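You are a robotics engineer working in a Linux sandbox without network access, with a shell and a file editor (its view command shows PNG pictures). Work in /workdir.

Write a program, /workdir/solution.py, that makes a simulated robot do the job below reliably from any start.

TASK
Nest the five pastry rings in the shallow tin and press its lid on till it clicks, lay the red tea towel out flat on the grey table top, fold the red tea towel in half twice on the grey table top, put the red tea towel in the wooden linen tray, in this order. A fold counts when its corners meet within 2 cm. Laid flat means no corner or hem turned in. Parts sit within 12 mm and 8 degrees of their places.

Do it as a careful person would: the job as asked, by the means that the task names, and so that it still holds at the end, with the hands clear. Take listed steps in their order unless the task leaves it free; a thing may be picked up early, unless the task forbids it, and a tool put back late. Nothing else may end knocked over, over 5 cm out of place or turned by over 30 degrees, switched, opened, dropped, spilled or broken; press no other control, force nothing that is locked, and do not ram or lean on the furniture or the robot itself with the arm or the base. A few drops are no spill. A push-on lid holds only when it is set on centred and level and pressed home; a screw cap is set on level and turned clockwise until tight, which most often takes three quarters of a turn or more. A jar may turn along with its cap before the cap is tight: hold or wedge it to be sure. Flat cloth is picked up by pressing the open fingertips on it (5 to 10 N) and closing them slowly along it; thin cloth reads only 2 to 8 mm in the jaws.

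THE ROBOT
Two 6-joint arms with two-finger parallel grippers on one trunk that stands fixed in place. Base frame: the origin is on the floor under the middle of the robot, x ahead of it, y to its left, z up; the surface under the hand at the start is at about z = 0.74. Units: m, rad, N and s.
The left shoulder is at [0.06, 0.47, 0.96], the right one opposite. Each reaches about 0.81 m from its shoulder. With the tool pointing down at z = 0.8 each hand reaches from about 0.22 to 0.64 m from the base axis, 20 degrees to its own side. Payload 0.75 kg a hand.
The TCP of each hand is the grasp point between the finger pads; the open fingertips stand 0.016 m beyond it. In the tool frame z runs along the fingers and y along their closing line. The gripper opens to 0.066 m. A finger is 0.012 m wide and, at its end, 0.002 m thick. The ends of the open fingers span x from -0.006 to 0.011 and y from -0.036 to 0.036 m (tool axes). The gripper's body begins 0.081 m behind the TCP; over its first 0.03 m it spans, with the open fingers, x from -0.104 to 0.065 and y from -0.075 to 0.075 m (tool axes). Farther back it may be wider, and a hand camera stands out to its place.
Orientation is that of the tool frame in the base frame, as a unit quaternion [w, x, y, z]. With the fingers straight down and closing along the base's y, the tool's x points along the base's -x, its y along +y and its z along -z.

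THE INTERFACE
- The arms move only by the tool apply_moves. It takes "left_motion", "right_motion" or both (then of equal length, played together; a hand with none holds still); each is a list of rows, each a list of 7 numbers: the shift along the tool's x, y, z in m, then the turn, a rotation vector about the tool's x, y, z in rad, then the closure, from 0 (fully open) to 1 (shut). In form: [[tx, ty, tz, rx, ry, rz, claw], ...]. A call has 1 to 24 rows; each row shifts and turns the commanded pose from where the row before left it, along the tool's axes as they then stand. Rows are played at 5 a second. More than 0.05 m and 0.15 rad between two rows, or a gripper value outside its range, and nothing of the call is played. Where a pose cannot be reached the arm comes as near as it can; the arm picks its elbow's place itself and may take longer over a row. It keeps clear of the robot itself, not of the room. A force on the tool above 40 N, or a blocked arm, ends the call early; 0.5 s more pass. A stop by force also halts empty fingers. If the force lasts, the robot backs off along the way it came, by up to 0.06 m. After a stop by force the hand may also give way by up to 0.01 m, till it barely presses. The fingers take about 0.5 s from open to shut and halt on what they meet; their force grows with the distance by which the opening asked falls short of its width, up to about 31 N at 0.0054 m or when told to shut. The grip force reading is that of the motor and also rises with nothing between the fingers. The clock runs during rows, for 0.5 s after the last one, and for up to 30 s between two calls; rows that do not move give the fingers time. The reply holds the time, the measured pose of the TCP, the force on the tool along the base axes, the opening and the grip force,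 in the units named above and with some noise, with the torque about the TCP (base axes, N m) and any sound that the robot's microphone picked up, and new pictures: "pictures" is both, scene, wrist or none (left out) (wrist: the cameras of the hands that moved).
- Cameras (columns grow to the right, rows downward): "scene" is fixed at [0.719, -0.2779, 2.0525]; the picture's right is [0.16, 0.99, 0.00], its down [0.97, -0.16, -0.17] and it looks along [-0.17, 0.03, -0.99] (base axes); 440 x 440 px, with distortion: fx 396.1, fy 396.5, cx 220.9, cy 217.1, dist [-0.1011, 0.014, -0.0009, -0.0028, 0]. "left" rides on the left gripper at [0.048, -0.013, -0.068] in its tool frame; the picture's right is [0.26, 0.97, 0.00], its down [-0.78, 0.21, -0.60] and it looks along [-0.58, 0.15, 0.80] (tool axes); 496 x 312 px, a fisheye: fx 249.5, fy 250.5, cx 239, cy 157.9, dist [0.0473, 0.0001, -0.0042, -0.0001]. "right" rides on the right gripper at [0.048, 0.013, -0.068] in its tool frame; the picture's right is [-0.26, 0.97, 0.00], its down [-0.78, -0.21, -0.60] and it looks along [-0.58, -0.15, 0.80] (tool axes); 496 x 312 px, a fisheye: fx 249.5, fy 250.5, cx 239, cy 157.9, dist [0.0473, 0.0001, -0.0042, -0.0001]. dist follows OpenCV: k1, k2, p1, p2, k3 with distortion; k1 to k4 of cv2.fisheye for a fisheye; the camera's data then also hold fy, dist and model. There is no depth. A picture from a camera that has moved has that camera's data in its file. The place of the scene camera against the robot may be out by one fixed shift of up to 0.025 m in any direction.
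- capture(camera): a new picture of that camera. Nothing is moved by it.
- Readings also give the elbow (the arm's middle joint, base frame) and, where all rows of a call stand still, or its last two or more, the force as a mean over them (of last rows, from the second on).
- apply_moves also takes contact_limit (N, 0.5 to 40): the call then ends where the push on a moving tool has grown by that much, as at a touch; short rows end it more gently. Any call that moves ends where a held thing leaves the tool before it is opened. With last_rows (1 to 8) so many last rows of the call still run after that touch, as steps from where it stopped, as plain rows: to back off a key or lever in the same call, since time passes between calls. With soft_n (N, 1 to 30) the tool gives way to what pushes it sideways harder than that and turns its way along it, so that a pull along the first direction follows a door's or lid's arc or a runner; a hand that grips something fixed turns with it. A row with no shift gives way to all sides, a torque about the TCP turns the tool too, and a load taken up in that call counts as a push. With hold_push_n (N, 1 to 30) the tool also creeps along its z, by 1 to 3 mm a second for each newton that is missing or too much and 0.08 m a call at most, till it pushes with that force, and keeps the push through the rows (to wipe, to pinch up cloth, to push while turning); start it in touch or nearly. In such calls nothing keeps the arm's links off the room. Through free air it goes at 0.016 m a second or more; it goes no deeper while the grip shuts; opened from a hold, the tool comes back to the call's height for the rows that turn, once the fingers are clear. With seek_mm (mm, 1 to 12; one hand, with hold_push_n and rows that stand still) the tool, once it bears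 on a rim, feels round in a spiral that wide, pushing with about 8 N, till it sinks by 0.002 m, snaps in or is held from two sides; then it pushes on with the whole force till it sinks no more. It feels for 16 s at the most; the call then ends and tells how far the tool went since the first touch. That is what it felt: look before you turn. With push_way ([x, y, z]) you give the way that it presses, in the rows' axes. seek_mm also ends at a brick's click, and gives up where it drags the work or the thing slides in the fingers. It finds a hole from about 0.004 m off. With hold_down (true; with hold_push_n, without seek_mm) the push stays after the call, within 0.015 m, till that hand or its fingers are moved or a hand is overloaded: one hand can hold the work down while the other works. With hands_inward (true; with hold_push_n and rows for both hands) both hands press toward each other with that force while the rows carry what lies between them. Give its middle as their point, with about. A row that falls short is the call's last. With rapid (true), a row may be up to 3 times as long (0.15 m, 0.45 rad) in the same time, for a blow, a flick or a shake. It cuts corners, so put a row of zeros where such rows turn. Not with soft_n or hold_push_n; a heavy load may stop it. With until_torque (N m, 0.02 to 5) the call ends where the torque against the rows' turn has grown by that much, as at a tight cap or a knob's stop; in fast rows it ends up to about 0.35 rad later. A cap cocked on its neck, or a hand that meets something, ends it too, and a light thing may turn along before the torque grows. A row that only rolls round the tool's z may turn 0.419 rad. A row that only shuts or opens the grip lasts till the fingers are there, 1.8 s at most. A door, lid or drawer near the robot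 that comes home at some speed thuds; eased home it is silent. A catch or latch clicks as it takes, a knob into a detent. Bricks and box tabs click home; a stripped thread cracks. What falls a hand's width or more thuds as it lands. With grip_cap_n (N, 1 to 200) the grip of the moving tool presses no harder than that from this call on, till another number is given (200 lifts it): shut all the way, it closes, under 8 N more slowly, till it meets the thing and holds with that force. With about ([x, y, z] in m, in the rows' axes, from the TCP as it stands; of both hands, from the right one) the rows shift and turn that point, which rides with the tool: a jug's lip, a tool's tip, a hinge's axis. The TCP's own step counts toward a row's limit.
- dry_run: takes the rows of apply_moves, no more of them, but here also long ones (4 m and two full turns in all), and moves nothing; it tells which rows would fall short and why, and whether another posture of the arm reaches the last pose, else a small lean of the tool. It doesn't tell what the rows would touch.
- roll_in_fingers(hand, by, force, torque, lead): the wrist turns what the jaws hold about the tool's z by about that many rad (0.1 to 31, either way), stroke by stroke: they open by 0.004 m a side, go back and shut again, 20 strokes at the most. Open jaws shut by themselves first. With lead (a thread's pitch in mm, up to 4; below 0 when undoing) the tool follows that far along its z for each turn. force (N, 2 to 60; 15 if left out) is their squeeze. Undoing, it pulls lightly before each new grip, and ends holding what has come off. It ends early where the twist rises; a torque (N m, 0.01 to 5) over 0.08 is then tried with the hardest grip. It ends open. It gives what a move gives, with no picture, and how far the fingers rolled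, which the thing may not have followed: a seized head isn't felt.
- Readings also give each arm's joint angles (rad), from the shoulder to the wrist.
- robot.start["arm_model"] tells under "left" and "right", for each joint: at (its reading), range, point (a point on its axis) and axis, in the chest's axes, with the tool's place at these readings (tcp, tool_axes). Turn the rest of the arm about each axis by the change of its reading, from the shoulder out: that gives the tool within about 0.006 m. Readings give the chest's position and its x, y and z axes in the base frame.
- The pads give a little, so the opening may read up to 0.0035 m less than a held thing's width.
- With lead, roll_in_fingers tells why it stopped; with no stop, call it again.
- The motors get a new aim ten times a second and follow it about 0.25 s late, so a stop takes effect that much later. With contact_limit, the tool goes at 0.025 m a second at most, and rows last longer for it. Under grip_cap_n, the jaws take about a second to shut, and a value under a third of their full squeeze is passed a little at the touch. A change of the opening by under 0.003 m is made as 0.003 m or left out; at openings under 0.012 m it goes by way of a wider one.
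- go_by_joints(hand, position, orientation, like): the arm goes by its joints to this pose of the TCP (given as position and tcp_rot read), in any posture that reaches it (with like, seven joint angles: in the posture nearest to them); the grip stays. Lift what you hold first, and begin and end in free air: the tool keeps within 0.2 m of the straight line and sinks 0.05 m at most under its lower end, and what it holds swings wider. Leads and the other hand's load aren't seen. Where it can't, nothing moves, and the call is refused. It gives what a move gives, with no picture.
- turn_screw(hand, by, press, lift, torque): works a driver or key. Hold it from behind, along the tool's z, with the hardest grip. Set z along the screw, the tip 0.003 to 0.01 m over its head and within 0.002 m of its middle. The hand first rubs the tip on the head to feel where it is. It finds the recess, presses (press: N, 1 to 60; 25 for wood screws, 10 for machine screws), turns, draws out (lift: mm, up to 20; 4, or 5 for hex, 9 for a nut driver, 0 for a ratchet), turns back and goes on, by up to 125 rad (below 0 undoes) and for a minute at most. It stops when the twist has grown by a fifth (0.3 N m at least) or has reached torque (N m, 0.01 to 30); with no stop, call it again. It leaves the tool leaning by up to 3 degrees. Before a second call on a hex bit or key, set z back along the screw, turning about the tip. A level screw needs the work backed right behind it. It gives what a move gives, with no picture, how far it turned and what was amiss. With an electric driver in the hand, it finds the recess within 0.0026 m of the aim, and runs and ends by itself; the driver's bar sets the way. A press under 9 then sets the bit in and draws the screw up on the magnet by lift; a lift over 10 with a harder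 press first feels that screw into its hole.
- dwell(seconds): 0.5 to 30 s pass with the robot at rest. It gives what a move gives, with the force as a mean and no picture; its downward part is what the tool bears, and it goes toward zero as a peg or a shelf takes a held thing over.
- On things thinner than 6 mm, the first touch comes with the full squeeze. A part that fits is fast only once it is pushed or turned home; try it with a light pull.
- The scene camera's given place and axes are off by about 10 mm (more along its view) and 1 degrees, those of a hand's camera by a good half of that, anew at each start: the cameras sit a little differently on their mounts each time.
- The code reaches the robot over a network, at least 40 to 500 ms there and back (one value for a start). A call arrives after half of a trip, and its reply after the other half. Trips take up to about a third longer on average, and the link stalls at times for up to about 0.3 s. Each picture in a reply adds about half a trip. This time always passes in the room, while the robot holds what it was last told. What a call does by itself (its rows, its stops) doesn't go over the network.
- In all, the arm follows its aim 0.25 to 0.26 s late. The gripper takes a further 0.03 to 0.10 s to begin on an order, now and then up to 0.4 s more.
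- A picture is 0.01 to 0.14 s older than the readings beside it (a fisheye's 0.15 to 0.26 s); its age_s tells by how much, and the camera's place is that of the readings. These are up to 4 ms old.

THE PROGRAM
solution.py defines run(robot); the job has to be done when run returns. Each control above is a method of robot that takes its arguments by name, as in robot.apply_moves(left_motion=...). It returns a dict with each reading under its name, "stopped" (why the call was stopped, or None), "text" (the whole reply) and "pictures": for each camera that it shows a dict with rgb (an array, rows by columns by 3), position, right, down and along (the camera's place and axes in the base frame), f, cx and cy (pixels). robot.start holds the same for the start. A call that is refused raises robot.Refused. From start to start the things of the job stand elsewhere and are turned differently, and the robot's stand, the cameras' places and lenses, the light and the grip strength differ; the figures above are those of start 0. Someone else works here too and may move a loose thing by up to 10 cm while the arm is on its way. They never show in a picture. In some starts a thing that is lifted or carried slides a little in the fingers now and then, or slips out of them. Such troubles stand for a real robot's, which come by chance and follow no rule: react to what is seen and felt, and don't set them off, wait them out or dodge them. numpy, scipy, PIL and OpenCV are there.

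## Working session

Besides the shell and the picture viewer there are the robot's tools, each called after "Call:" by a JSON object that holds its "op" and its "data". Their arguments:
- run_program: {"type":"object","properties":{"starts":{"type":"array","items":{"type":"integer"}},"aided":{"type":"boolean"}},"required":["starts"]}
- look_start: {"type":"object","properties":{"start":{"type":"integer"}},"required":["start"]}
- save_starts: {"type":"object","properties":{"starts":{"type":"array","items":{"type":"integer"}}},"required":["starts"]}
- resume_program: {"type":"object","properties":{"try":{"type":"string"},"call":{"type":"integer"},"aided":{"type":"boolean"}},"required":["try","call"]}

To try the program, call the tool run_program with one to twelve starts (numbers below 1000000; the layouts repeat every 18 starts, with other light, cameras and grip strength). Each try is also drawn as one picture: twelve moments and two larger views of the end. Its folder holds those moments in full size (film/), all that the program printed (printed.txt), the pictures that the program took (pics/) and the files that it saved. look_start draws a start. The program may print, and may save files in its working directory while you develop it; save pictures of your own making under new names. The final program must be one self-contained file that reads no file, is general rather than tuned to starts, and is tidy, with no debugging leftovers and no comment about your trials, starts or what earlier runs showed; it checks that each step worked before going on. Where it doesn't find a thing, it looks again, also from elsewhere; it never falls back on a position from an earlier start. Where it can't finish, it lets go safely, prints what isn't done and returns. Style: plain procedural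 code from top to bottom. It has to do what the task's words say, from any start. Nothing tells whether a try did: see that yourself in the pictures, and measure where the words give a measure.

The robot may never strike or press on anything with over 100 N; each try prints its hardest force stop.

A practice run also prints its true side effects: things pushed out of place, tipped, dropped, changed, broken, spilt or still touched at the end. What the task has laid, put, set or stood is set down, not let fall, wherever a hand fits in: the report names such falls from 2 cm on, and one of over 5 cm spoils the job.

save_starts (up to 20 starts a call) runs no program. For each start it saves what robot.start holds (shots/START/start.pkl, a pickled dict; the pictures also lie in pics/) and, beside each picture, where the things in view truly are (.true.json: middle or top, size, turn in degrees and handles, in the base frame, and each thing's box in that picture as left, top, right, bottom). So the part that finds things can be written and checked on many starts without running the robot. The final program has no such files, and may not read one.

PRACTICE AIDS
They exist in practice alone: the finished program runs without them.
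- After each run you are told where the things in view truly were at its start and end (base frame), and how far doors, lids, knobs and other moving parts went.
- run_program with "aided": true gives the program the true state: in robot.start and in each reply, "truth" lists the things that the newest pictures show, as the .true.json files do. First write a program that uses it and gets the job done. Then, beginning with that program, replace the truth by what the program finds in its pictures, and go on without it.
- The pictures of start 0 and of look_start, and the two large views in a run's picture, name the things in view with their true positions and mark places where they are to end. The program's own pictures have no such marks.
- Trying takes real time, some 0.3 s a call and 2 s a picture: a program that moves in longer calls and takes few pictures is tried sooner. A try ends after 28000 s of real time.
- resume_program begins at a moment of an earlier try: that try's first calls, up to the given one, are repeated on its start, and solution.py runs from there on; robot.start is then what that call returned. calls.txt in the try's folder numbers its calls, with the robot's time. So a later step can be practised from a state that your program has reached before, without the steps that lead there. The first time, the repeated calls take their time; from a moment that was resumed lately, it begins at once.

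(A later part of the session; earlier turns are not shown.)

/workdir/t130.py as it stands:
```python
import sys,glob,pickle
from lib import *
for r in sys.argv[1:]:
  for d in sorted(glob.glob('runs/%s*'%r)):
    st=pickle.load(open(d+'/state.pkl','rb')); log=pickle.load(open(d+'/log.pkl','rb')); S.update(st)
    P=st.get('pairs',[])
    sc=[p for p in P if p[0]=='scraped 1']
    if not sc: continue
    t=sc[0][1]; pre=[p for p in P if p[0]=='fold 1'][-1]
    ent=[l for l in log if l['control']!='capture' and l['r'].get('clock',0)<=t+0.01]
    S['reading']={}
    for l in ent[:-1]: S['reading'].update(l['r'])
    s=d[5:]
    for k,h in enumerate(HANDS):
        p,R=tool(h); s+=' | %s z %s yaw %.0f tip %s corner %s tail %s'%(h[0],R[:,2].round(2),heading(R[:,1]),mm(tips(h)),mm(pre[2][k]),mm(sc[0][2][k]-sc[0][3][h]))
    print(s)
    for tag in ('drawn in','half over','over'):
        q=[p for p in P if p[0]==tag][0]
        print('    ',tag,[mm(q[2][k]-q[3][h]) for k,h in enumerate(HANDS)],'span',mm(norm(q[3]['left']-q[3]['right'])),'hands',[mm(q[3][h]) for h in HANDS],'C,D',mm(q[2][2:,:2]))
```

```bash
cd /workdir; cat src/85_fold.py
```

```text
# ---------------------------------------------------------------- folding the towel and putting it away

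LEAN = {'left': -25, 'right': 10}       # how far the fingertips swing outward as they lay a corner down


def take_over(starts, ends, ahead, marks, **options):
    """Take the held corners through marks (share of the way, height) from their starts toward their ends.
    The hands turn as the corners do."""
    reply = travel({h: [laying_pose(h, at_height(starts[h] + share * (ends[h] - starts[h]), TABLE + z), ahead, share)
                        for share, z in marks] for h in HANDS}, speed=0.12, **options)
    check_hold()
    return reply


def laying_pose(h, point, ahead, share=1.0):
    yaws = [ahead + S['facing'][h] + twist * SIDE[h] * share for twist in (90, 80, 70)]
    return leaning(h, point, yaws, ahead + 45 * SIDE[h], LEAN[h] * share, S['tilt'][h])


def within(h, corner, ahead, back, inward):
    """The point so far back from a far corner, and so far toward the other one."""
    return corner - back * level(ahead) - inward * level(ahead + 90 * SIDE[h])


def draw_in(length, roll):
    """Lift the held edge toward the robot until nearly half of the towel hangs; the hands roll to keep its hem up.
    Returns the heading of the fold, where the hands are, where the far corners should be and the marks of the way there."""
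    across = at_height(tips('left') - tips('right'), 0)
    ahead, middle, rise = heading(across) - 90, (tips('left') + tips('right')) / 2, 0.625 * length - 0.054
    back = middle - (min(tips(h)[0] for h in HANDS) - 0.215) * level(ahead)
    S['tilt'] = {h: roll[h] - np.degrees(np.arcsin(tool(h)[1][2, 0])) for h in HANDS}
    marks = [at_height(middle + share * (back - middle), TABLE + z * rise) for share, z in ((0.5, 0.5), (1, 1), (1, 0.77))]
    travel({h: [laying_pose(h, place + SIDE[h] * (across / 2 + 0.002 * unit(across)), ahead, 0) for place in marks] for h in HANDS},
           speed=0.15)
    check_hold()
    pairs('drawn in'); mark('drawn in')  # dev
    starts = {h: tips(h) for h in HANDS}
    corners = {h: at_height(within(h, starts[h], ahead, -0.64 * length, -0.032), CLOTH_TOP) for h in HANDS}
    return ahead, starts, corners, [(0.25, 0.72 * rise), (0.5, 0.59 * rise), (0.78, 0.09), (0.94, 0.048)]


def set_down(ends, ahead, height):
    """The left hand lets its corner drop. The right one pins its corner, opens, combs it out and pats it flat."""
    out = {h: level(ahead + 45 * SIDE[h]) for h in HANDS}
    settle_both({h: laying_pose(h, at_height(ends[h], TABLE + z), ahead) for h, z in zip(HANDS, (0.027, height + 0.009))},
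                within=0.002, speed=0.06)
    pairs('over'); mark('over'); snap('over ' + S['tag'], *HANDS)  # dev
    work_jaws(['left'], [0.03] * 4)
    p, R = tool('left')
    travel({'left': [(p + 0.025 * out['left'] + 0.014 * UP, R), (p + 0.03 * out['left'] + 0.07 * UP, R)]}, speed=0.08)
    pairs('left off')  # dev
    bear_down({'right': laying_pose('right', at_height(ends['right'], TABLE + height), ahead)}, 3)
    pairs('down'); mark('down'); snap('down ' + S['tag'], 'right'); print('pin off', mm(tips('right') - at_height(ends['right'], TABLE)))  # dev
    p, R = open_outward({'right': out['right']}, 0.036)['right']
    pairs('opened')  # dev
    settle('right', p + 0.007 * UP, R, within=0.002, tries=2, speed=0.06)
    move('right', p + 0.007 * UP + 0.033 * out['right'], R, speed=0.05)
    pairs('combed')  # dev
    bear_down({'right': (p + 0.033 * out['right'], R)}, 4)
    move('right', tool('right')[0] + 0.06 * UP, R)


def first_fold(corners):
    """Take the near edge of the flat towel over to the far one."""
    S['tag'] = 'fold 1'  # dev
    near = grip_corners({h: (corners[k], -45 * SIDE[h], 0) for k, h in enumerate(HANDS)}, {'left': -135, 'right': 135})
    end, side = match_print(S['close up']['right'], near['right'], 45, [(0, 0), (0, 0.5), (0.5, 0), (0.5, 0.5)], 0.01)[2]
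    S['stripes'] = end, 0.5 - side
    print('stripes', end, side); pairs('scraped 1'); mark('scraped 1')  # dev
    ahead, starts, far, marks = draw_in(TOWEL[0], S.get('roll', {'left': 10, 'right': 10}))
    tails = {'left': (0.041, 0.028), 'right': (0.032, 0.035)}
    reply = take_over(starts, {h: within(h, far[h], ahead, *tails[h]) for h in HANDS}, ahead, marks[:3], rest=2, pictures='wrist')
    keep('half over fold 1', [look(h, reply) for h in HANDS]); pairs('half over')  # dev
    for h, stripes in zip(HANDS, ((0.5 - end, 0.5 - side), (side, 0.5 - end))):
        misfit, tip, _ = match_print(look(h, reply), far[h], ahead - 135 * SIDE[h], [stripes], 0.04)
        print('far corner', h, '%.3f' % misfit, mm(tip), mm(tip - far[h]))  # dev
        far[h] = tip
    ends = {h: within(h, far[h], ahead, *tails[h]) for h in HANDS}
    across = ends['left'] - ends['right']
    excess = max(0, norm(across) - norm(starts['left'] - starts['right']) - 0.002)
    ends = {h: ends[h] - SIDE[h] * excess / 2 * unit(across) for h in HANDS}
    print('excess', mm(excess), 'span', mm(norm(across)))  # dev
    take_over(starts, ends, ahead, marks[3:])
    set_down(ends, ahead, 0.005)
    pairs('FOLD1'); mark('fold 1'); S['tag'] = 'after 1'  # dev
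    see_corners({h: (far[h], ahead - 135 * SIDE[h], 0) for h in HANDS})  # dev
    return (far['left'] + far['right']) / 2 - TOWEL[0] / 4 * level(ahead), ahead


def find_folded(guess, ahead):
    """The middle of the folded towel, the heading of its edges that lies nearest to ahead, and its size."""
    rest_hand('left')
    views = table_views([(guess[0] + 0.05, guess[1] + 0.03, 20), (guess[0] - 0.05, guess[1] - 0.03, 0)], 0.33)
    keep('folded', views)  # dev
    outline = towel_outline(chart(views, guess - 0.26, guess + 0.26, TABLE + 0.008, 0.002))
    (x, y), size, angle = cv2.minAreaRect((1000 * outline[:, :2]).astype(np.float32))
    quarter = round((ahead - angle) / 90)
    size = np.array(size)[::-1 if quarter % 2 else 1] / 1000
    print('folded', round(x), round(y), size, angle + 90 * quarter)  # dev
    return np.array([x / 1000, y / 1000, CLOTH_TOP]), angle + 90 * quarter, size


def turn_folded(middle, ahead, goal, way, radius):
    """Turn the folded towel on the table until it has its middle at the goal and its heading ahead has become way."""
    for _ in range(3):
        turn_on_table(middle, goal, 1.08 * (way - ahead), radius)
        middle, found, size = find_folded(goal, way)
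        ahead = found if size[0] < size[1] else found + 90 * np.sign(ahead - way)
        pairs('turned')  # dev
        if abs(ahead - way) < 12 and norm(middle - goal) < 0.035:
            return middle, ahead, size
    raise Trouble('the folded towel could not be turned')


def second_fold(middle, ahead):
    """Turn the doubled towel so that its right edge is near, and take that over to the far one."""
    S['tag'] = 'fold 2'  # dev
    middle, across, size = turn_folded(middle, ahead, np.array([0.45, S['lane'] + 0.045, CLOTH_TOP]), -82, 0.105)
    mark('turned')  # dev
    ahead = across + 90
    grip_corners({h: (middle - size[1] / 2 * level(ahead) - SIDE[h] * size[0] / 2 * level(across) + 0.005 * UP * (h == 'left'),
                      ahead - 45 * SIDE[h], -30) for h in HANDS}, {'left': -135, 'right': -45})
    pairs('scraped 2'); mark('scraped 2')  # dev
    ahead, starts, far, marks = draw_in(TOWEL[1], {'left': 0, 'right': 0})
    reply = take_over(starts, {h: within(h, far[h], ahead, 0.033, 0.032) for h in HANDS}, ahead, marks[:2], rest=2, pictures='wrist')
    view, guess = look('right', reply), far['right'] + 0.003 * UP
    keep('half over fold 2', [look(h, reply) for h in HANDS]); pairs('half over')  # dev
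    outer = corner_in(view, guess, ahead + 135, guess[2])[0]
    upper = match_print(view, outer, ahead + 135, [S['stripes']], 0.015)[1]
    print('far corner 2', mm(outer), 'from guess', mm(outer - guess), 'upper', mm(upper - outer))  # dev
    corner = (outer + upper) / 2
    shift = within('right', corner, ahead, 0.035, 0.031) - starts['right']
    ends = {h: starts[h] + shift for h in HANDS}
    take_over(starts, ends, ahead, marks[2:])
    set_down(ends, ahead, 0.008)
    stack('FOLD2'); mark('fold 2'); S['tag'] = 'after 2'  # dev
    see_corners({'right': (corner, ahead + 135, 0)})  # dev
    return at_height(within('right', corner, ahead, TOWEL[1] / 4, TOWEL[0] / 4), CLOTH_TOP), ahead


def restore_tray(drawn):
    """Draw the tray back by as much as it was drawn aside. Returns it."""
    tray = find_tray()
    home = tray[0][1] + drawn
    for _ in range(3):
        if abs(home - tray[0][1]) < 0.015:
            break
        draw_tray(tray, home - tray[0][1])
        tray = find_tray()
    return tray


def put_away(middle, ahead, drawn):
    """Turn the towel's spine to the tray, draw the tray back, and lift the towel into it by the spine."""
    h, width, lift = 'right', 0.058, 0.1
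    rest_hand('left')
    yaw = (find_tray()[1] + 90) % 180 - 90
    middle, inward, size = turn_folded(middle, ahead, np.array([0.41, S['lane'] + 0.05, CLOTH_TOP]), yaw + 90, 0.095)
    stack('spun'); mark('spun')  # dev
    tray = restore_tray(drawn)
    for _ in range(3):
        middle, inward, size = find_folded(middle, inward)
        if scrape({h: pinching_pose(h, middle - (size[0] / 2 + 0.004 - width / 2) * level(inward), inward, -90)},
                  {h: level(inward)}, width):
            break
        release([h])
    else:
        raise Trouble('the folded towel could not be pinched up')
    stack('gripped'); mark('gripped')  # dev
    yaw = (tray[1] + 90) % 180 - 90
    start, end = tips(h), tray[0] - 0.052 * level(yaw + 90)
    travel({h: [reaching(h, at_height(start + t * (end - start), TABLE + z), yaw)
                for t, z in ((0.06, lift), (0.45, lift), (0.82, 0.9 * lift), (0.95, 0.045), (1.0, 0.022))]}, speed=0.1)
    stack('laid')  # dev
    work_jaws([h], [0.05] * 4)
    travel({h: [(tool(h)[0] + 0.08 * UP, tool(h)[1])]}, speed=0.1)
    stack('TRAY'); mark('in tray')  # dev
    keep('tray', table_views([(*tray[0][:2], 0)], 0.3))  # dev
```

```bash
cd /workdir; cat src/10_base.py src/20_motion.py
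```

```text
"""Nest the pastry rings in the tin, press its lid on, then spread, fold and put away the tea towel."""
import cv2
import numpy as np
from scipy import ndimage, sparse
from scipy.linalg import block_diag
from scipy.optimize import least_squares, minimize
from scipy.sparse.csgraph import connected_components
from scipy.spatial import cKDTree
from scipy.spatial.transform import Rotation

HANDS = ('left', 'right')
SIDE = {'left': 1.0, 'right': -1.0}
UP = np.array([0.0, 0.0, 1.0])
JAW = 0.066                 # widest opening
TIP = 0.016                 # fingertips beyond the TCP
FINGER = [(0.016, -0.002, 0.009, 0.002), (-0.010, -0.008, 0.012, 0.011), (-0.035, -0.014, 0.016, 0.025),
          (-0.055, -0.020, 0.020, 0.050), (-0.068, -0.030, 0.005, 0.050)]   # sections: z, least x, most x, thickness
GRIPPER = np.array([[x, side * y, -0.081] for x, y in ((0.072, 0.04), (0.02, 0.078), (-0.045, 0.05)) for side in (-1, 1)])
TRUNK = np.array([0.162, 0.91])     # front and top of the platform that the arms stand on
UPPER_ARM = np.array([0.05955, 0.0, 0.3])
FOREARM = 0.3
WRIST = 0.1998
JOINT_LOW = np.array([-2.9, -1.7, 0.25, -2.9, 0.25, -2.9])
JOINT_HIGH = np.array([2.9, 1.195, 3.0, 2.9, 2.15, 2.9])
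MID_POSTURE = np.array([0.7, 0.4, 1.4, 0.0, 1.4, 0.7])

S = {}                      # what is known about the robot and the table right now


class Trouble(Exception):
    """A step could not be done."""


# ---------------------------------------------------------------- geometry

def unit(v):
    v = np.asarray(v, float)
    return v / np.maximum(np.linalg.norm(v, axis=-1, keepdims=True), 1e-12)


def norm(v):
    return np.linalg.norm(v, axis=-1)


def rot(v):
    return cv2.Rodrigues(np.asarray(v, float))[0]


def rotvec(R):
    return Rotation.from_matrix(R).as_rotvec()


def rot_z(a):
    c, s = np.cos(a), np.sin(a)
    return np.array([[c, -s, 0], [s, c, 0], [0, 0, 1.0]])


def rot_y(a):
    c, s = np.cos(a), np.sin(a)
    return np.array([[c, 0, s], [0, 1.0, 0], [-s, 0, c]])


def swing(a, b):
    """The smallest turn that takes direction a to direction b."""
    axis = np.cross(a, b)
    return rot(unit(axis) * np.arctan2(norm(axis), np.dot(a, b)))


def degrees_between(a, b):
    return np.degrees(np.arccos(np.clip(unit(a) @ unit(b), -1, 1)))


def heading(v):
    return np.degrees(np.arctan2(v[1], v[0]))


def level(degrees):
    """The level direction with this heading."""
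    return np.array([np.cos(np.radians(degrees)), np.sin(np.radians(degrees)), 0.0])


def at_height(p, z):
    return np.array([p[0], p[1], z])


def hand_axes(yaw=0.0, tilt=0.0, roll=0.0):
    """Fingers down and camera facing heading yaw; tilt swings the fingertips forward (degrees)."""
    return rot_z(np.radians(yaw)) @ rot_y(-np.radians(tilt)) @ rot([np.radians(roll), 0, 0]) @ np.diag([-1.0, 1.0, -1.0])


# ---------------------------------------------------------------- arm model

def shoulder(h):
    return np.array([0.06, 0.47 * SIDE[h], 0.96])


def forward(h, q):
    """Tool pose of the ideal arm at joint angles q."""
    s = -SIDE[h]
    upper = rot_z(s * q[0]) @ rot_y(q[1])
    fore = upper @ rot_y(q[2])
    R = fore @ rot_z(s * q[3]) @ rot_y(q[4]) @ rot_z(s * q[5])
    return shoulder(h) + upper @ UPPER_ARM + FOREARM * fore[:, 2] + WRIST * R[:, 2], R


def inverse(h, p, R):
    """Joint angles of the ideal arm, elbow up; the arm is stretched toward a pose that is too far."""
    s = -SIDE[h]
    w = p - WRIST * R[:, 2] - shoulder(h)
    turn = np.arctan2(w[1], w[0])
    length, crook = norm(UPPER_ARM), np.arctan2(UPPER_ARM[0], UPPER_ARM[2])
    bend = np.arccos(np.clip((w @ w - length ** 2 - FOREARM ** 2) / (2 * length * FOREARM), -1, 1))
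    lean = np.arctan2(np.hypot(w[0], w[1]), w[2]) - np.arctan2(FOREARM * np.sin(bend), length + FOREARM * np.cos(bend))
    M = (rot_z(turn) @ rot_y(lean + bend)).T @ R
    return np.array([s * turn, lean - crook, bend + crook, s * np.arctan2(M[1, 2], M[0, 2]),
                     np.arccos(np.clip(M[2, 2], -1, 1)), s * np.arctan2(M[2, 1], -M[2, 0])])


def true_tool(h, q, errors):
    """Tool pose at read joint angles q. errors: joint zeros, camera mount, arm base, joint gains (6 each)."""
    p, R = forward(h, q + errors[:6] + errors[18:24] * (q - MID_POSTURE))
    B = rot(errors[15:18])
    return shoulder(h) + errors[12:15] + B @ (p - shoulder(h)), B @ R


def true_camera(h, q, errors):
    p, R = true_tool(h, q, errors)
    place, axes = S['mount'][h]
    return p + R @ (place + errors[6:9]), R @ rot(errors[9:12]) @ axes


def joints_for(h, p, R):
    """The joint readings at which the tool truly has this pose."""
    e = S['errors'][h]
    B = rot(e[15:18])
    q = inverse(h, shoulder(h) + B.T @ (p - shoulder(h) - e[12:15]), B.T @ R)
    return (q - e[:6] + e[18:24] * MID_POSTURE) / (1 + e[18:24])


def slack(h, p, R):
    """How far the joints stay from their ends (rad) and the gripper from the trunk (0.1 m); below 0 is out of reach."""
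    q = joints_for(h, p, R)
    p, R = forward(h, q)
    body = p + GRIPPER @ R.T
    return min(np.min(q - JOINT_LOW), np.min(JOINT_HIGH - q), 10 * np.min(np.max(body[:, ::2] - TRUNK, axis=1)))


def read_pose(h):
    w, x, y, z = S['reading'][h + '_tcp_rot']
    return np.array(S['reading'][h + '_position'], float), Rotation.from_quat([x, y, z, w]).as_matrix()


def read_joints(h):
    return inverse(h, *read_pose(h))


def tool(h):
    """Where the tool truly is."""
    return true_tool(h, read_joints(h), S['errors'][h])


def gap(h):
    return S['reading'][h + '_finger_gap']


# ---------------------------------------------------------------- moving

def call(control, **arguments):
    reply = getattr(S['robot'], control)(**arguments)
    S['reading'] = {**S['reading'], **reply}
    S['heard'] += str(reply.get('heard') or '')
    return reply


def play(paths, claws=None, pictures=None, **options):
    """Send the hands through lists of commanded poses, one pose a row. Returns the last reply."""
    count = len(next(iter(paths.values())))
    for first in range(0, count, 24):
        motions = {}
        for h, poses in paths.items():
            rows = []
            for k in range(first, min(first + 24, count)):
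                (p0, R0), (p, R) = S['command'][h], poses[k]
                if claws and h in claws:
                    S['claw'][h] = float(np.clip(claws[h][k], 0, 1))
                rows.append([float(v) for v in (*(R0.T @ (p - p0)), *rotvec(R0.T @ R), S['claw'][h])])
                S['command'][h] = (p, R)
            motions[h + '_motion'] = rows
        if pictures and first + 24 >= count:
            options['pictures'] = pictures
        reply = call('apply_moves', **motions, **options)
        if reply['stopped'] or 'out of reach' in reply['text']:
            print('a move fell short:', reply['stopped'] or [reply[k] for k in reply if 'out of reach' in k])
            for h in paths:
                S['command'][h] = read_pose(h)
                S['adrift'].add(h)
            break
    return reply


def between(a, b, t):
    return a[0] + t * (b[0] - a[0]), a[1] @ rot(t * rotvec(a[1].T @ b[1]))


def eased(courses, speed, spin=0.6):
    """Rows along routes of commanded poses, with a soft start and end so that the arm does not overshoot."""
    cost = np.max([[max(norm(b[0] - a[0]) / speed, norm(rotvec(a[1].T @ b[1])) / spin, 1e-6)
                    for a, b in zip(route, route[1:])] for route in courses.values()], axis=0)
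    marks = np.r_[0, np.cumsum(cost)] / 0.2
    for count in range(1, 400):
        k = np.arange(count)
        pace = np.minimum(1.0, np.minimum((k + 1) / 2.5, ((count - k) / 4.0) ** 1.5))
        if pace.sum() >= marks[-1]:
            break
    places = np.interp(np.cumsum(pace) / pace.sum() * marks[-1], marks, np.arange(len(marks)))
    index = np.minimum(places.astype(int), len(cost) - 1)
    return {h: [between(route[i], route[i + 1], t - i) for i, t in zip(index, places)] for h, route in courses.items()}


def friction_lead(h, q, ways):
    """How far the command must lie beyond q for the joints to get there, moving these ways (-1 to 1)."""
    load = 1.0 + 2.6 * np.sin(q[1]) + 1.0 * np.sin(q[1] + q[2])
    rising = np.array([-0.006, -0.008 * load, -0.008, -0.006, -0.007, -0.006])
    sinking = np.array([0.006, 0.007, 0.012, 0.006, 0.007, 0.006])
    share = (np.clip(ways, -1, 1) + 1) / 2
    learned = S['lead'][h]
    return (1 - share) * (rising + learned[0]) + share * (sinking + learned[1])


def travel(ways, speed=0.22, claws=None, rest=0, **options):
    """Take the hands through lists of true poses (of equal length)."""
    courses, ends = {}, {}
    for h, poses in ways.items():
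        before, last = read_joints(h), tool(h)
        courses[h] = [S['command'][h]]
        for pose in poses:
            q = joints_for(h, *pose)
            share = min(1.0, 0.03 / max(norm(pose[0] - last[0]), 0.2 * norm(rotvec(last[1].T @ pose[1])), 1e-6))
            near = before if share == 1.0 else joints_for(h, *between(pose, last, share))
            way = np.clip((q - near) / 0.0012, -1, 1)
            courses[h].append(forward(h, q + friction_lead(h, q, way)))
            before, last = q, pose
        ends[h] = (q, way)
    paths = {h: path + path[-1:] * rest for h, path in eased(courses, speed).items()}
    count = len(next(iter(paths.values())))
    reply = play(paths, {h: [c] * count for h, c in (claws or {}).items()}, **options)
    S['last aim'] = ends
    return reply


def move(h, p, R, claw=None, **options):
    return travel({h: [(np.asarray(p, float), R)]}, claws=None if claw is None else {h: claw}, **options)


def learn_friction(h):
    """Take what the last move through free air left over into the lead of later ones."""
    q, way = S['last aim'][h]
    miss = np.clip(q - read_joints(h), -0.012, 0.012) * (np.abs(way) > 0.9)
    S['lead'][h] += np.array([np.where(way < 0, 0.7, 0.3), np.where(way > 0, 0.7, 0.3)]) * miss
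    S['lead'][h] = np.clip(S['lead'][h], -0.025, 0.025)


def settle_both(poses, within=0.0015, tries=2, **options):
    """Move one or both hands through free air, then take up what the joints' friction has left over."""
    for _ in range(tries):
        reply = travel({h: [pose] for h, pose in poses.items()}, **{'speed': 0.1, **options})
        for h in poses:
            learn_friction(h)
        if all(norm(tool(h)[0] - p) < within for h, (p, R) in poses.items()):
            break
    return reply


def settle(h, p, R, within=0.0008, tries=3, **options):
    return settle_both({h: (p, R)}, within, tries, **options)


def resync(h):
    """Bring the robot's aim and ours together again after a move that fell short."""
    p, R = read_pose(h)
    x, y, z, w = Rotation.from_matrix(R).as_quat()
    try:
        call('go_by_joints', hand=h, position=p.tolist(), orientation=[w, x, y, z])
    except S['robot'].Refused:
        pass
    S['command'][h] = (p, R)
    S['adrift'].discard(h)


def raised(pose, height):
    return at_height(pose[0], max(pose[0][2], height)), pose[1]


def routes(starts, goals):
    """Poses from start to goal for each hand, straight in the joints so that none passes its end, and without a dip."""
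    ends = {h: (joints_for(h, *starts[h]), joints_for(h, *goals[h])) for h in goals}
    steps = np.linspace(0, 1, int(max(np.abs(b - a).max() for a, b in ends.values()) / 0.15) + 2)[1:]
    return {h: [raised(true_tool(h, a + t * (b - a), S['errors'][h]), min(starts[h][0][2], goals[h][0][2])) for t in steps]
            for h, (a, b) in ends.items()}


def fly_both(goals, height, claw=None, **options):
    """One or both hands go up to a safe height, across, and down to their goals."""
    for h in S['adrift'] & set(goals):
        resync(h)
    starts = {h: raised(tool(h), height) for h in goals}
    across = routes(starts, {h: raised(goal, height) for h, goal in goals.items()})
    up = int(any(starts[h][0][2] > tool(h)[0][2] + 0.003 for h in goals))
    down = int(any(p[2] < height for p, _ in goals.values()))
    return travel({h: [starts[h]] * up + across[h] + [goals[h]] * down for h in goals},
                  claws=None if claw is None else {h: claw for h in goals}, **options)


def fly(h, goal, height, claw=None, **options):
    return fly_both({h: goal}, height, claw, **options)


def handiest(h, choices, hindrance=None):
    """Of choices (cost, pose, more places to be reached with its axes), the pose that suits the arm best."""
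    best = (np.inf, None)
    for cost, (p, R), places in sorted(choices, key=lambda choice: choice[0]):
        if cost >= best[0]:
            break
        room = min(slack(h, place, R) for place in (p, *places))
        cost += 15 * max(0.0, 0.14 - room) + 50 * max(0.0, 0.04 - room)
        if cost < best[0] and room > 0:
            best = min(best, (cost + (hindrance(p, R) if hindrance else 0), (p, R)), key=lambda choice: choice[0])
    if best[1] is None:
        raise Trouble('a place is out of reach')
    return best[1]


def claw_for(width):
    return 1 - min(width, JAW) / JAW


def jaws(widths, rows=3, **options):
    """Open or shut the fingers gradually while the hands stay."""
    claws = {h: list(np.linspace(S['claw'][h], claw_for(w), rows + 1)[1:]) + [claw_for(w)] for h, w in widths.items()}
    return play({h: [S['command'][h]] * (rows + 1) for h in widths}, claws, **options)


def begin(robot):
    S.update(robot=robot, reading=dict(robot.start), adrift=set(), heard='', held=None, things={})
    S['command'] = {h: read_pose(h) for h in HANDS}
    S['claw'] = {h: claw_for(gap(h)) for h in HANDS}
    S['errors'] = {h: np.zeros(24) for h in HANDS}
    S['lead'] = {h: np.zeros((2, 6)) for h in HANDS}
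```

```bash
cd /workdir; cat exp/dev.py; cat exp/e76.py; cat exp/e43.py; cat exp/e77.py
```

```text
# ---- development harness
import pickle, time, os
np.set_printoptions(precision=4, suppress=True, linewidth=200)
LOG = []
_call = call
def call(control, **arguments):
    if S['reading']['clock'] > S.get('limit', 1e9): raise RuntimeError('time limit')
    S.setdefault('heard', '')
    reply = _call(control, **arguments)
    if reply.get('heard'): print('HEARD', reply['heard'])
    if control != 'capture':
        S['n'] = S.get('n', 0) + 1
    LOG.append(dict(control=control, n=S.get('n', 0), r={k: v for k, v in reply.items() if k != 'text'}, cmd=dict(S['command']), claw=dict(S['claw']), tag=S.get('tag', '')))
    return reply
def save(name='state'):
    pickle.dump({k: v for k, v in S.items() if k != 'robot'}, open(name + '.pkl', 'wb'))
    print('saved', name, 'at call', S.get('n'), 'clock', S['reading']['clock'])
def savelog():
    pickle.dump(LOG, open('log.pkl', 'wb'))
def restore(robot, path):
    S.update(pickle.load(open(path, 'rb')))
    S['robot'] = robot
    S['reading'] = {**S['reading'], **robot.start}
def show(h, p=None, tag=''):
    P, R = tool(h)
    r = S['reading']
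    print(tag, h, r['clock'], 'at', P, '' if p is None else 'err %s' % np.round((P - p) * 1000, 1), 'F', r[h + '_contact_force'], 'gap', gap(h), r[h + '_grip_force'])
def truth():
    r = call('capture', camera='scene')
    return {t['name']: t for t in r['truth']}
def start_number():
    return int(os.getcwd().split('start')[-1].split('_')[0])
def quick(robot):
    begin(robot)
    path = '/workdir/cal/%d.pkl' % start_number()
    if os.path.exists(path):
        S.update(pickle.load(open(path, 'rb')))
        return False
    S['views'] = survey()
    pickle.dump({k: S[k] for k in ('errors', 'mount', 'fingers', 'views')}, open(path, 'wb'))
    return True
def towel_truth(tag=''):
    t = truth().get('red tea towel')
    if t is None:
        print(tag, 'towel not in view'); return None
    c = np.array(t['own_corners'])
    print(tag, 'towel', c.round(3).tolist(), 'open', t['lies_open'], 'top', t['top_z'], 'sides', norm(c - np.roll(c, -1, 0)).round(3), {k: v for k, v in t.items() if k not in ('own_corners', 'corners', 'name', 'box', 'lies_open', 'top_z', 'centre')})
    return c
import builtins, sys
def print(*a, **k):
    if os.path.basename(os.path.dirname(os.getcwd())) == 'runs':
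        with open('out.txt', 'a') as f: builtins.print('[%s]' % S.get('reading', {}).get('clock', 0), *a, file=f)
    else:
        builtins.print(*a, **k)
def rejoin(robot, folder):
    restore(robot, '/workdir/runs/%s/state.pkl' % folder)
    log = pickle.load(open('/workdir/runs/%s/log.pkl' % folder, 'rb'))
    entry = [l for l in log if l['control'] != 'capture' and l['r'].get('clock', 0) <= robot.start['clock'] + 0.01][-1]
    S['command'], S['claw'], S['adrift'] = dict(entry['cmd']), dict(entry['claw']), set()
    S['reading'] = {**S['reading'], **entry['r'], **robot.start}
    print('rejoined at', entry['r']['clock'], robot.start['clock'])
def tname(n): return {'tin':'shallow tin','lid':'deep tin lid'}.get(n,n+' pastry ring')
def trace(what, name, pose, score, views, *more):
    T = {t['name']: t for t in S['reading'].get('truth', [])}.get(tname(name))
    print(what, name, 'score %.2f' % score, 'foot', (pose[0] * 1000).round(1), 'tilt %.1f' % degrees_between(pose[1], UP), '' if T is None else 'true %s %s' % (((middle_of(name, pose) - T['centre']) * 1000).round(), T['tilt']), *more)
    S.setdefault('trace', []).append(dict(what=what, name=name, pose=pose, score=score, clock=S['reading']['clock'], others=others_than(name), held=S['held'], views=[{k: v[k] for k in v if k not in ('tint', 'shade', 'free', 'with held', *RINGS)} for v in views]))
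def save(name='state'):
    slim = lambda v: {k: v[k] for k in v if k not in ('tint', 'shade', 'free', 'with held', *RINGS)}
    pickle.dump({k: ([slim(x) for x in v] if k in ('views', 'pics', 'over') else v) for k, v in S.items() if k != 'robot'}, open(name + '.pkl', 'wb'))
    print('saved', name, 'at call', S.get('n'), 'clock', S['reading']['clock'])
def keep_chart(plan, corners=()):
    views = S.get('charted'); views = views if isinstance(views, list) else [views]
    P = plan['points']; best = np.zeros(P.shape[:2]); im = np.zeros(P.shape[:2] + (3,), np.uint8)
    for v in views:
        uv = project(v, P); d = v['place'] - P; w = ((sample(v['free'], uv) > 0.99) + 1e-3) * d[..., 2] / norm(d) ** 3
        m = w > best; im[m] = sample(v['rgb'], uv)[m]; best = np.maximum(best, w)
    im = im[:, :, ::-1].copy(); c = (plan['cloth'] > 0.55).astype(np.uint8)
    im[(c - cv2.erode(c, disc(1))) > 0] = (0, 255, 0)
    for tip, way, sc in corners:
        for an in (way - 45, way + 45):
            cv2.line(im, *[tuple((((q[:2] - P[0, 0, :2]) / plan['step'])[::-1]).round().astype(int).tolist()) for q in (tip, tip + 0.05 * level(an))], (255, 255, 0), 1)
    im = np.ascontiguousarray(im[::-1, ::-1])
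    cv2.putText(im, '%d ' % S['reading']['clock'] + ' '.join('%.2f' % c[2] for c in corners), (3, 14), 0, 0.45, (0, 255, 255), 1)
    S.setdefault('charts', []).append(im)
def prepare(robot):
    quick(robot)
    S['grey'] = {h: table_tint([v for v in S['views'] if v['hand'] == h]) for h in HANDS}
    for v in S['views']: develop(v)
def towel_truth(tag=''):
    if 'truth' not in S['robot'].start: return None
    t = truth().get('red tea towel')
    if t is None:
        print(tag, 'towel not in view'); return None
    c = np.array(t['own_corners'])
    print(tag, 'towel', c.round(3).tolist(), 'open', t['lies_open'], 'top', t['top_z'])
    return c
def skip_rings():
    S['board'] = find_slab(BOARD, S['views'], (0.1, -0.1), (0.7, 0.5))
    import json, glob
    for f in glob.glob('/workdir/shots/%d/pics/*.true.json' % (start_number() % 18)) + glob.glob('/workdir/shots/%d/pics/*.true.json' % (start_number() % 18 + 18)):
        for t in json.load(open(f))['things']:
            if t['name'] == 'shallow tin': S['things']['tin'] = (np.array(t['centre']), UP)
def save(name='state'):
    slim = lambda v: {k: v[k] for k in v if k not in ('tint', 'shade', 'free', 'with held', *RINGS)}
    pickle.dump({k: ([slim(x) for x in v] if k in ('views', 'pics', 'over') else v) for k, v in S.items() if k not in ('robot', 'charted')}, open(name + '.pkl', 'wb'))
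    print('saved', name, 'at call', S.get('n'), 'clock', S['reading']['clock'])
def pairs(tag):
    if 'truth' not in S['robot'].start: return None
    t = truth().get('red tea towel')
    if t is None: print(tag, 'not seen'); return
    c = np.array(t['own_corners']); mm = lambda v: (v * 1000).round().astype(int).tolist()
    print(tag, 'A-D', mm(c[0] - c[3]), 'B-C', mm(c[1] - c[2]), 'C', mm(c[2]), 'D', mm(c[3]), 'top', t['top_z'], 'open', t['lies_open'], 'spread', round(1000 * max(norm(a - b) for a in c for b in c)))
    S.setdefault('pairs', []).append((tag, S['reading']['clock'], c, {h: tips(h) for h in HANDS}))
    return c
def mark(name):
    print('MARK', name, S['reading']['clock'])
import traceback
mm = lambda v: (np.asarray(v) * 1000).round().astype(int).tolist()
def keep(tag, views):
    for v in views: S.setdefault('pics', []).append(dict(v, clock=S['reading']['clock'], tag=tag))
def snap(tag, *hands): keep(tag, [look(h) for h in hands])
def stack(tag):
    c = pairs(tag)
    if c is not None: print('STACK', tag, 'A,B,C from D', mm(c - c[3])[:3], 'spread', round(1000 * max(norm(a - b) for a in c for b in c)), 'xy', round(1000 * max(norm((a - b)[:2]) for a in c for b in c)))
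    return c
def seen(found): return {h: (f[0].round(4).tolist(), round(f[1]), round(float(f[2]), 2)) for h, f in found.items()}
def save(name='state'):
    slim = lambda v: {k: v[k] for k in v if k not in ('tint', 'shade', 'free', 'with held', *RINGS)}
    pickle.dump({k: ([slim(x) for x in v] if k in ('views', 'pics', 'over') else v) for k, v in S.items() if k not in ('robot', 'charted', 'close up')}, open(name + '.pkl', 'wb'))
    print('saved', name, 'at call', S.get('n'), 'clock', S['reading']['clock'])
def run(robot):
    prepare(robot); S['limit'] = 470; S['pics'] = []
    try:
        skip_rings(); rest_hand('left'); drawn = clear_lane()
        corners = spread_towel(); mark('flat')
        put_away(*second_fold(*first_fold(corners)), drawn)
        print('DONE')
    except Exception:
        print('Error', traceback.format_exc()[-500:])
    save(); savelog()
import traceback
def prepare(robot):
    quick(robot)
    S['grey'] = {h: table_tint([v for v in S['views'] if v['hand'] == h]) for h in HANDS}
    for v in S['views']: develop(v)
def run(robot):
    prepare(robot); S['limit'] = 400
    try:
        fly('right', (np.array([0.3, -0.35, 1.0]), hand_axes(20)), 1.0, claw=0)
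        take_stock(S['views'])
        locate('tin')
        seat_tin()
        nest_rings()
        close_tin()
        print('DONE')
    except Exception:
        print(traceback.format_exc())
    save(); savelog()
STROKES = [
    [(0.28, 0.535), (0.19, 0.535), (0.095, 0.53), (0.008, 0.52), (0.0, 0.515), (0.003, 0.485), (0.02, 0.41), (0.06, 0.34), (0.11, 0.28)],
    [(0.235, 0.535), (0.16, 0.535), (0.08, 0.53), (0.007, 0.52), (0.0, 0.515), (0.003, 0.485), (0.02, 0.41), (0.06, 0.34), (0.11, 0.28)],
    [(0.28, 0.535), (0.19, 0.535), (0.095, 0.53), (0.008, 0.52), (0.0, 0.515), (0.0, 0.51), (0.008, 0.46), (0.035, 0.39), (0.08, 0.32), (0.12, 0.27)],
    [(0.28, 0.555), (0.19, 0.555), (0.095, 0.55), (0.008, 0.54), (0.0, 0.535), (0.0, 0.495), (0.015, 0.41), (0.055, 0.34), (0.11, 0.28)],
]
def throw(near, v):
    y, far, room = S['lane'], near + 0.40, 0.5
    first, *stroke = STROKES[v]
    while slack('left', *reaching('left', np.array([far, y + HALF_GRIP, TABLE + stroke[3][1]]), 45, room)) < 0.14:
        far -= 0.005
    carry([(0.32, y, TABLE + 0.15, 0)], HALF_GRIP)
    carry([(far - first[0], y, TABLE + first[1], 0)], HALF_GRIP, room, rest=12)
    sweep([(far - back, y, TABLE + z, 0) for back, z in stroke], HALF_GRIP, room)
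    a = np.array(truth()['red tea towel']['own_corners'])
    carry([(near + 0.13, y, TABLE + 0.13, 0), (near + 0.045, y, TABLE + 0.05, 0), (near + 0.03, y, TABLE + 0.03, 0),
           (near + 0.04, y, TABLE + 0.02, 0)], HALF_GRIP, speed=0.12)
    t = truth()['red tea towel']; c = np.array(t['own_corners'])
    print('THROW', v, 'far', mm(far), 'landed C,D', mm(a[2:, 0] - far), 'laid C,D', mm(c[2:, 0] - near), 'CD', mm(norm(c[2] - c[3])), 'z', mm(c[2:, 2]), 'open', t['lies_open'])
    return c
def run(robot):
    prepare(robot); S['limit'] = 330; S['pics'] = []; n = start_number()
    try:
        skip_rings(); rest_hand('left'); drawn = clear_lane()
        S['tag'] = 'flatten'
        views, plan = survey_lane()
        near = np.clip(find_back(views) - TOWEL[0] - 0.035, 0.215, 0.25)
        outline = towel_outline(plan)
        corners = {h: outermost(outline, 135 * SIDE[h]) for h in HANDS}
        draw_out_corners(corners)
        grip_corners({h: (corners[h], -45 * SIDE[h], 0) for h in HANDS}, {'left': 45, 'right': -45})
        for k in range(5):
            c = throw(near, (n + k) % 4)
        lay_near_corners(near); c = towel_truth('RELEASED')
        grip_corners({h: (at_height(c[k], CLOTH_TOP), -45 * SIDE[h], 0) for k, h in enumerate(HANDS)}, {'left': 45, 'right': -45})
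        near = min(near, 0.236)
        for k in range(3):
            c = throw(near, (n + k + 1) % 4)
            if min(c[2:, 0]) > near + 0.49: break
        lay_near_corners(near); c = towel_truth('RELEASED'); mark('flat')
        S['roll'] = {h: (5, 20)[n % 2] for h in HANDS}; print('ROLL', S['roll'])
        first_fold([at_height(p, CLOTH_TOP) for p in c])
        print('DONE')
    except Exception:
        print('Error', traceback.format_exc()[-500:])
    save(); savelog()
```

```bash
cd /workdir; grep -n "fell short" runs/121_start3[68]/out.txt | cut -c1-150; cat tl.py; python3 t130.py 121; python3 t130.py 120
```

```text
runs/121_start36/out.txt:12:[181.8] a move fell short: stopped in row 3 (right hand): the force on the tool passed its limit at 42 N (the readings are
runs/121_start38/out.txt:22:[226.3] a move fell short: stopped in row 6 (right hand): the held thing left the tool; the commanded pose is now the meas
runs/121_start38/out.txt:23:[227.9] a move fell short: stopped in row 6 (right hand): the force on the tool passed its limit at 46 N (the readings are
import pickle,sys
from lib import *
d='runs/'+sys.argv[1]; a,b=float(sys.argv[2]),float(sys.argv[3]); hs=[h for h in HANDS if len(sys.argv)<5 or h[0] in sys.argv[4]]
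st=pickle.load(open(d+'/state.pkl','rb')); log=pickle.load(open(d+'/log.pkl','rb')); S.update(st); S['reading']={}
for l in log:
    S['reading'].update(l['r']); t=S['reading'].get('clock',0)
    if l['control']!='capture' and a<t<b: print(t,' '.join('%s tip %s lead %s z %s F %s gap %.1f |'%(h[0],mm(tips(h)),mm(l['cmd'][h][0]-read_pose(h)[0]),tool(h)[1][:,2].round(2).tolist(),np.round(S['reading'][h+'_contact_force']).astype(int).tolist(),1000*gap(h)) for h in hs),(l['r'].get('stopped') or '')[:60],[k[:20] for k in l['r'] if 'reach' in k] or '')
121_start37 | l z [ 0.06 -0.06 -1.  ] yaw -42 tip [278, 25, 741] corner [249, 61, 741] tail [2, 8, 5] | r z [-0.13  0.24 -0.96] yaw -138 tip [261, -253, 743] corner [231, -282, 741] tail [-1, 3, -2]
     drawn in [[2, 8, 1], [-2, 5, -3]] span 287 hands [[232, 33, 943], [216, -254, 942]] C,D [[547, -305], [559, 45]]
     half over [[-7, 13, 0], [-1, 6, -2]] span 285 hands [[452, 21, 828], [443, -263, 828]] C,D [[547, -305], [559, 45]]
120_start36 | l z [-0.02 -0.1  -0.99] yaw -43 tip [281, -47, 742] corner [244, -16, 741] tail [-5, 0, 6] | r z [-0.07  0.18 -0.98] yaw -137 tip [276, -330, 742] corner [244, -360, 750] tail [-5, 2, 11]
     drawn in [[-6, -1, 6], [-7, 3, 10]] span 286 hands [[215, -44, 947], [215, -330, 942]] C,D [[543, -358], [528, -9]]
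     half over [[-2, 2, 8], [-2, 6, 10]] span 286 hands [[437, -46, 832], [443, -331, 827]] C,D [[543, -359], [528, -9]]
     over [[-3, 3, 7], [0, 6, 10]] span 285 hands [[495, -36, 766], [518, -320, 756]] C,D [[543, -359], [529, -9]]
120_start37 | l z [-0.02 -0.12 -0.99] yaw -42 tip [280, 32, 741] corner [243, 68, 741] tail [-4, 3, 3] | r z [ 0.05  0.05 -1.  ] yaw -137 tip [284, -249, 742] corner [258, -273, 752] tail [0, 3, 15]
     drawn in [[-4, 3, 2], [-1, 3, 14]] span 283 hands [[215, 31, 940], [220, -252, 943]] C,D [[551, -289], [542, 63]]
     half over [[-2, 3, 3], [-3, 7, 16]] span 280 hands [[437, 34, 828], [449, -246, 829]] C,D [[551, -289], [542, 63]]
     over [[-2, 6, 3], [-4, 8, 16]] span 282 hands [[539, 48, 769], [522, -233, 758]] C,D [[550, -289], [560, 64]]
120_start38 | l z [-0.23 -0.36 -0.9 ] yaw -43 tip [263, -22, 743] corner [224, 9, 746] tail [-15, -9, 15] | r z [-0.08  0.17 -0.98] yaw -131 tip [275, -301, 744] corner [238, -337, 741] tail [-11, 1, -2]
     drawn in [[-19, -12, 10], [-11, 1, -3]] span 289 hands [[215, -21, 951], [225, -309, 942]] C,D [[558, -327], [538, 21]]
     half over [[2, -11, 12], [-5, 2, -3]] span 287 hands [[432, -12, 828], [453, -298, 828]] C,D [[558, -327], [538, 21]]
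     over [[4, -4, 13], [-5, 2, -2]] span 285 hands [[503, -5, 762], [532, -289, 754]] C,D [[582, -322], [536, 23]]
120_start40 | l z [-0.14 -0.23 -0.96] yaw -42 tip [265, 32, 739] corner [235, 58, 741] tail [-4, -2, 11] | r z [-0.09  0.16 -0.98] yaw -136 tip [267, -255, 740] corner [237, -282, 751] tail [-4, 0, 13]
     drawn in [[-6, -4, 10], [-7, 2, 12]] span 291 hands [[210, 36, 940], [215, -256, 943]] C,D [[536, -304], [534, 47]]
     half over [[-1, -4, 13], [-5, 2, 14]] span 282 hands [[430, 32, 834], [444, -249, 829]] C,D [[536, -304], [534, 47]]
     over [[0, -3, 13], [-3, 1, 15]] span 280 hands [[491, 23, 770], [505, -256, 755]] C,D [[549, -303], [533, 48]]
120_start41 | l z [ 0.05 -0.04 -1.  ] yaw -43 tip [288, 46, 741] corner [255, 80, 741] tail [-5, 2, 9] | r z [ 0.04  0.05 -1.  ] yaw -132 tip [289, -229, 741] corner [263, -263, 741] tail [-2, 0, 1]
     drawn in [[-5, 1, 9], [-2, 0, 0]] span 280 hands [[215, 47, 942], [214, -233, 943]] C,D [[548, -261], [530, 90]]
     half over [[-3, 4, 9], [-6, 1, 1]] span 279 hands [[436, 49, 830], [443, -230, 829]] C,D [[548, -261], [530, 90]]
     over [[-3, 7, 8], [-6, 2, 0]] span 279 hands [[496, 54, 769], [520, -224, 758]] C,D [[548, -261], [531, 90]]
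120_start44 | l z [-0.01 -0.12 -0.99] yaw -41 tip [281, 45, 741] corner [241, 76, 741] tail [-7, -1, 1] | r z [-0.03  0.1  -0.99] yaw -137 tip [284, -241, 743] corner [249, -271, 741] tail [-5, -1, -2]
     drawn in [[-8, -1, 1], [-5, -1, -2]] span 287 hands [[215, 44, 942], [221, -243, 944]] C,D [[540, -285], [539, 66]]
     half over [[-5, 0, 2], [-6, 0, -1]] span 287 hands [[436, 48, 830], [451, -238, 828]] C,D [[540, -285], [539, 66]]
     over [[-5, 1, 2], [-6, 2, 0]] span 288 hands [[508, 35, 767], [518, -253, 757]] C,D [[545, -285], [539, 66]]
120_start45 | l z [-0.08 -0.17 -0.98] yaw -43 tip [277, -9, 740] corner [240, 21, 741] tail [-2, -3, 8] | r z [-0.02  0.1  -0.99] yaw -141 tip [281, -293, 742] corner [250, -322, 752] tail [-1, -3, 17]
     drawn in [[-4, -3, 7], [-3, -2, 16]] span 285 hands [[214, -9, 943], [216, -295, 942]] C,D [[538, -342], [537, 7]]
     half over [[0, -4, 9], [-3, 0, 17]] span 283 hands [[437, -7, 831], [446, -290, 829]] C,D [[538, -342], [537, 7]]
     over [[1, -1, 9], [-2, -1, 17]] span 289 hands [[498, -13, 760], [509, -301, 756]] C,D [[538, -342], [537, 7]]
120_start47 | l z [-0.02 -0.1  -0.99] yaw -45 tip [278, 11, 740] corner [242, 47, 741] tail [-9, 0, 5] | r z [-0.16  0.31 -0.94] yaw -144 tip [272, -269, 744] corner [234, -292, 754] tail [-7, 1, 18]
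     drawn in [[-10, -1, 4], [-13, 5, 16]] span 284 hands [[222, 14, 943], [216, -270, 940]] C,D [[534, -323], [541, 27]]
     half over [[-7, 1, 4], [-6, 10, 18]] span 277 hands [[440, 5, 828], [443, -272, 829]] C,D [[534, -323], [541, 27]]
     over [[-5, 2, 5], [-5, 10, 18]] span 279 hands [[507, -6, 771], [514, -285, 756]] C,D [[562, -323], [539, 27]]
120_start51 | l z [ 0.06 -0.06 -1.  ] yaw -43 tip [285, -6, 740] corner [252, 29, 749] tail [-6, -2, 29] | r z [-0.05  0.19 -0.98] yaw -138 tip [274, -290, 743] corner [244, -319, 741] tail [0, 4, -1]
     drawn in [[-6, -2, 29], [0, 3, -1]] span 291 hands [[216, 2, 937], [215, -289, 943]] C,D [[539, -324], [542, 23]]
     half over [[6, 13, 26], [2, 6, -1]] span 290 hands [[437, -3, 829], [445, -292, 828]] C,D [[539, -324], [542, 23]]
     over [[1, 21, 25], [3, 7, -1]] span 287 hands [[505, -6, 765], [512, -293, 755]] C,D [[541, -324], [543, 23]]Traceback (most recent call last):
  File "/workdir/t130.py", line 18, in <module>
    q=[p for p in P if p[0]==tag][0]
      ~~~~~~~~~~~~~~~~~~~~~~~~~~~^^^
IndexError: list index out of range
```

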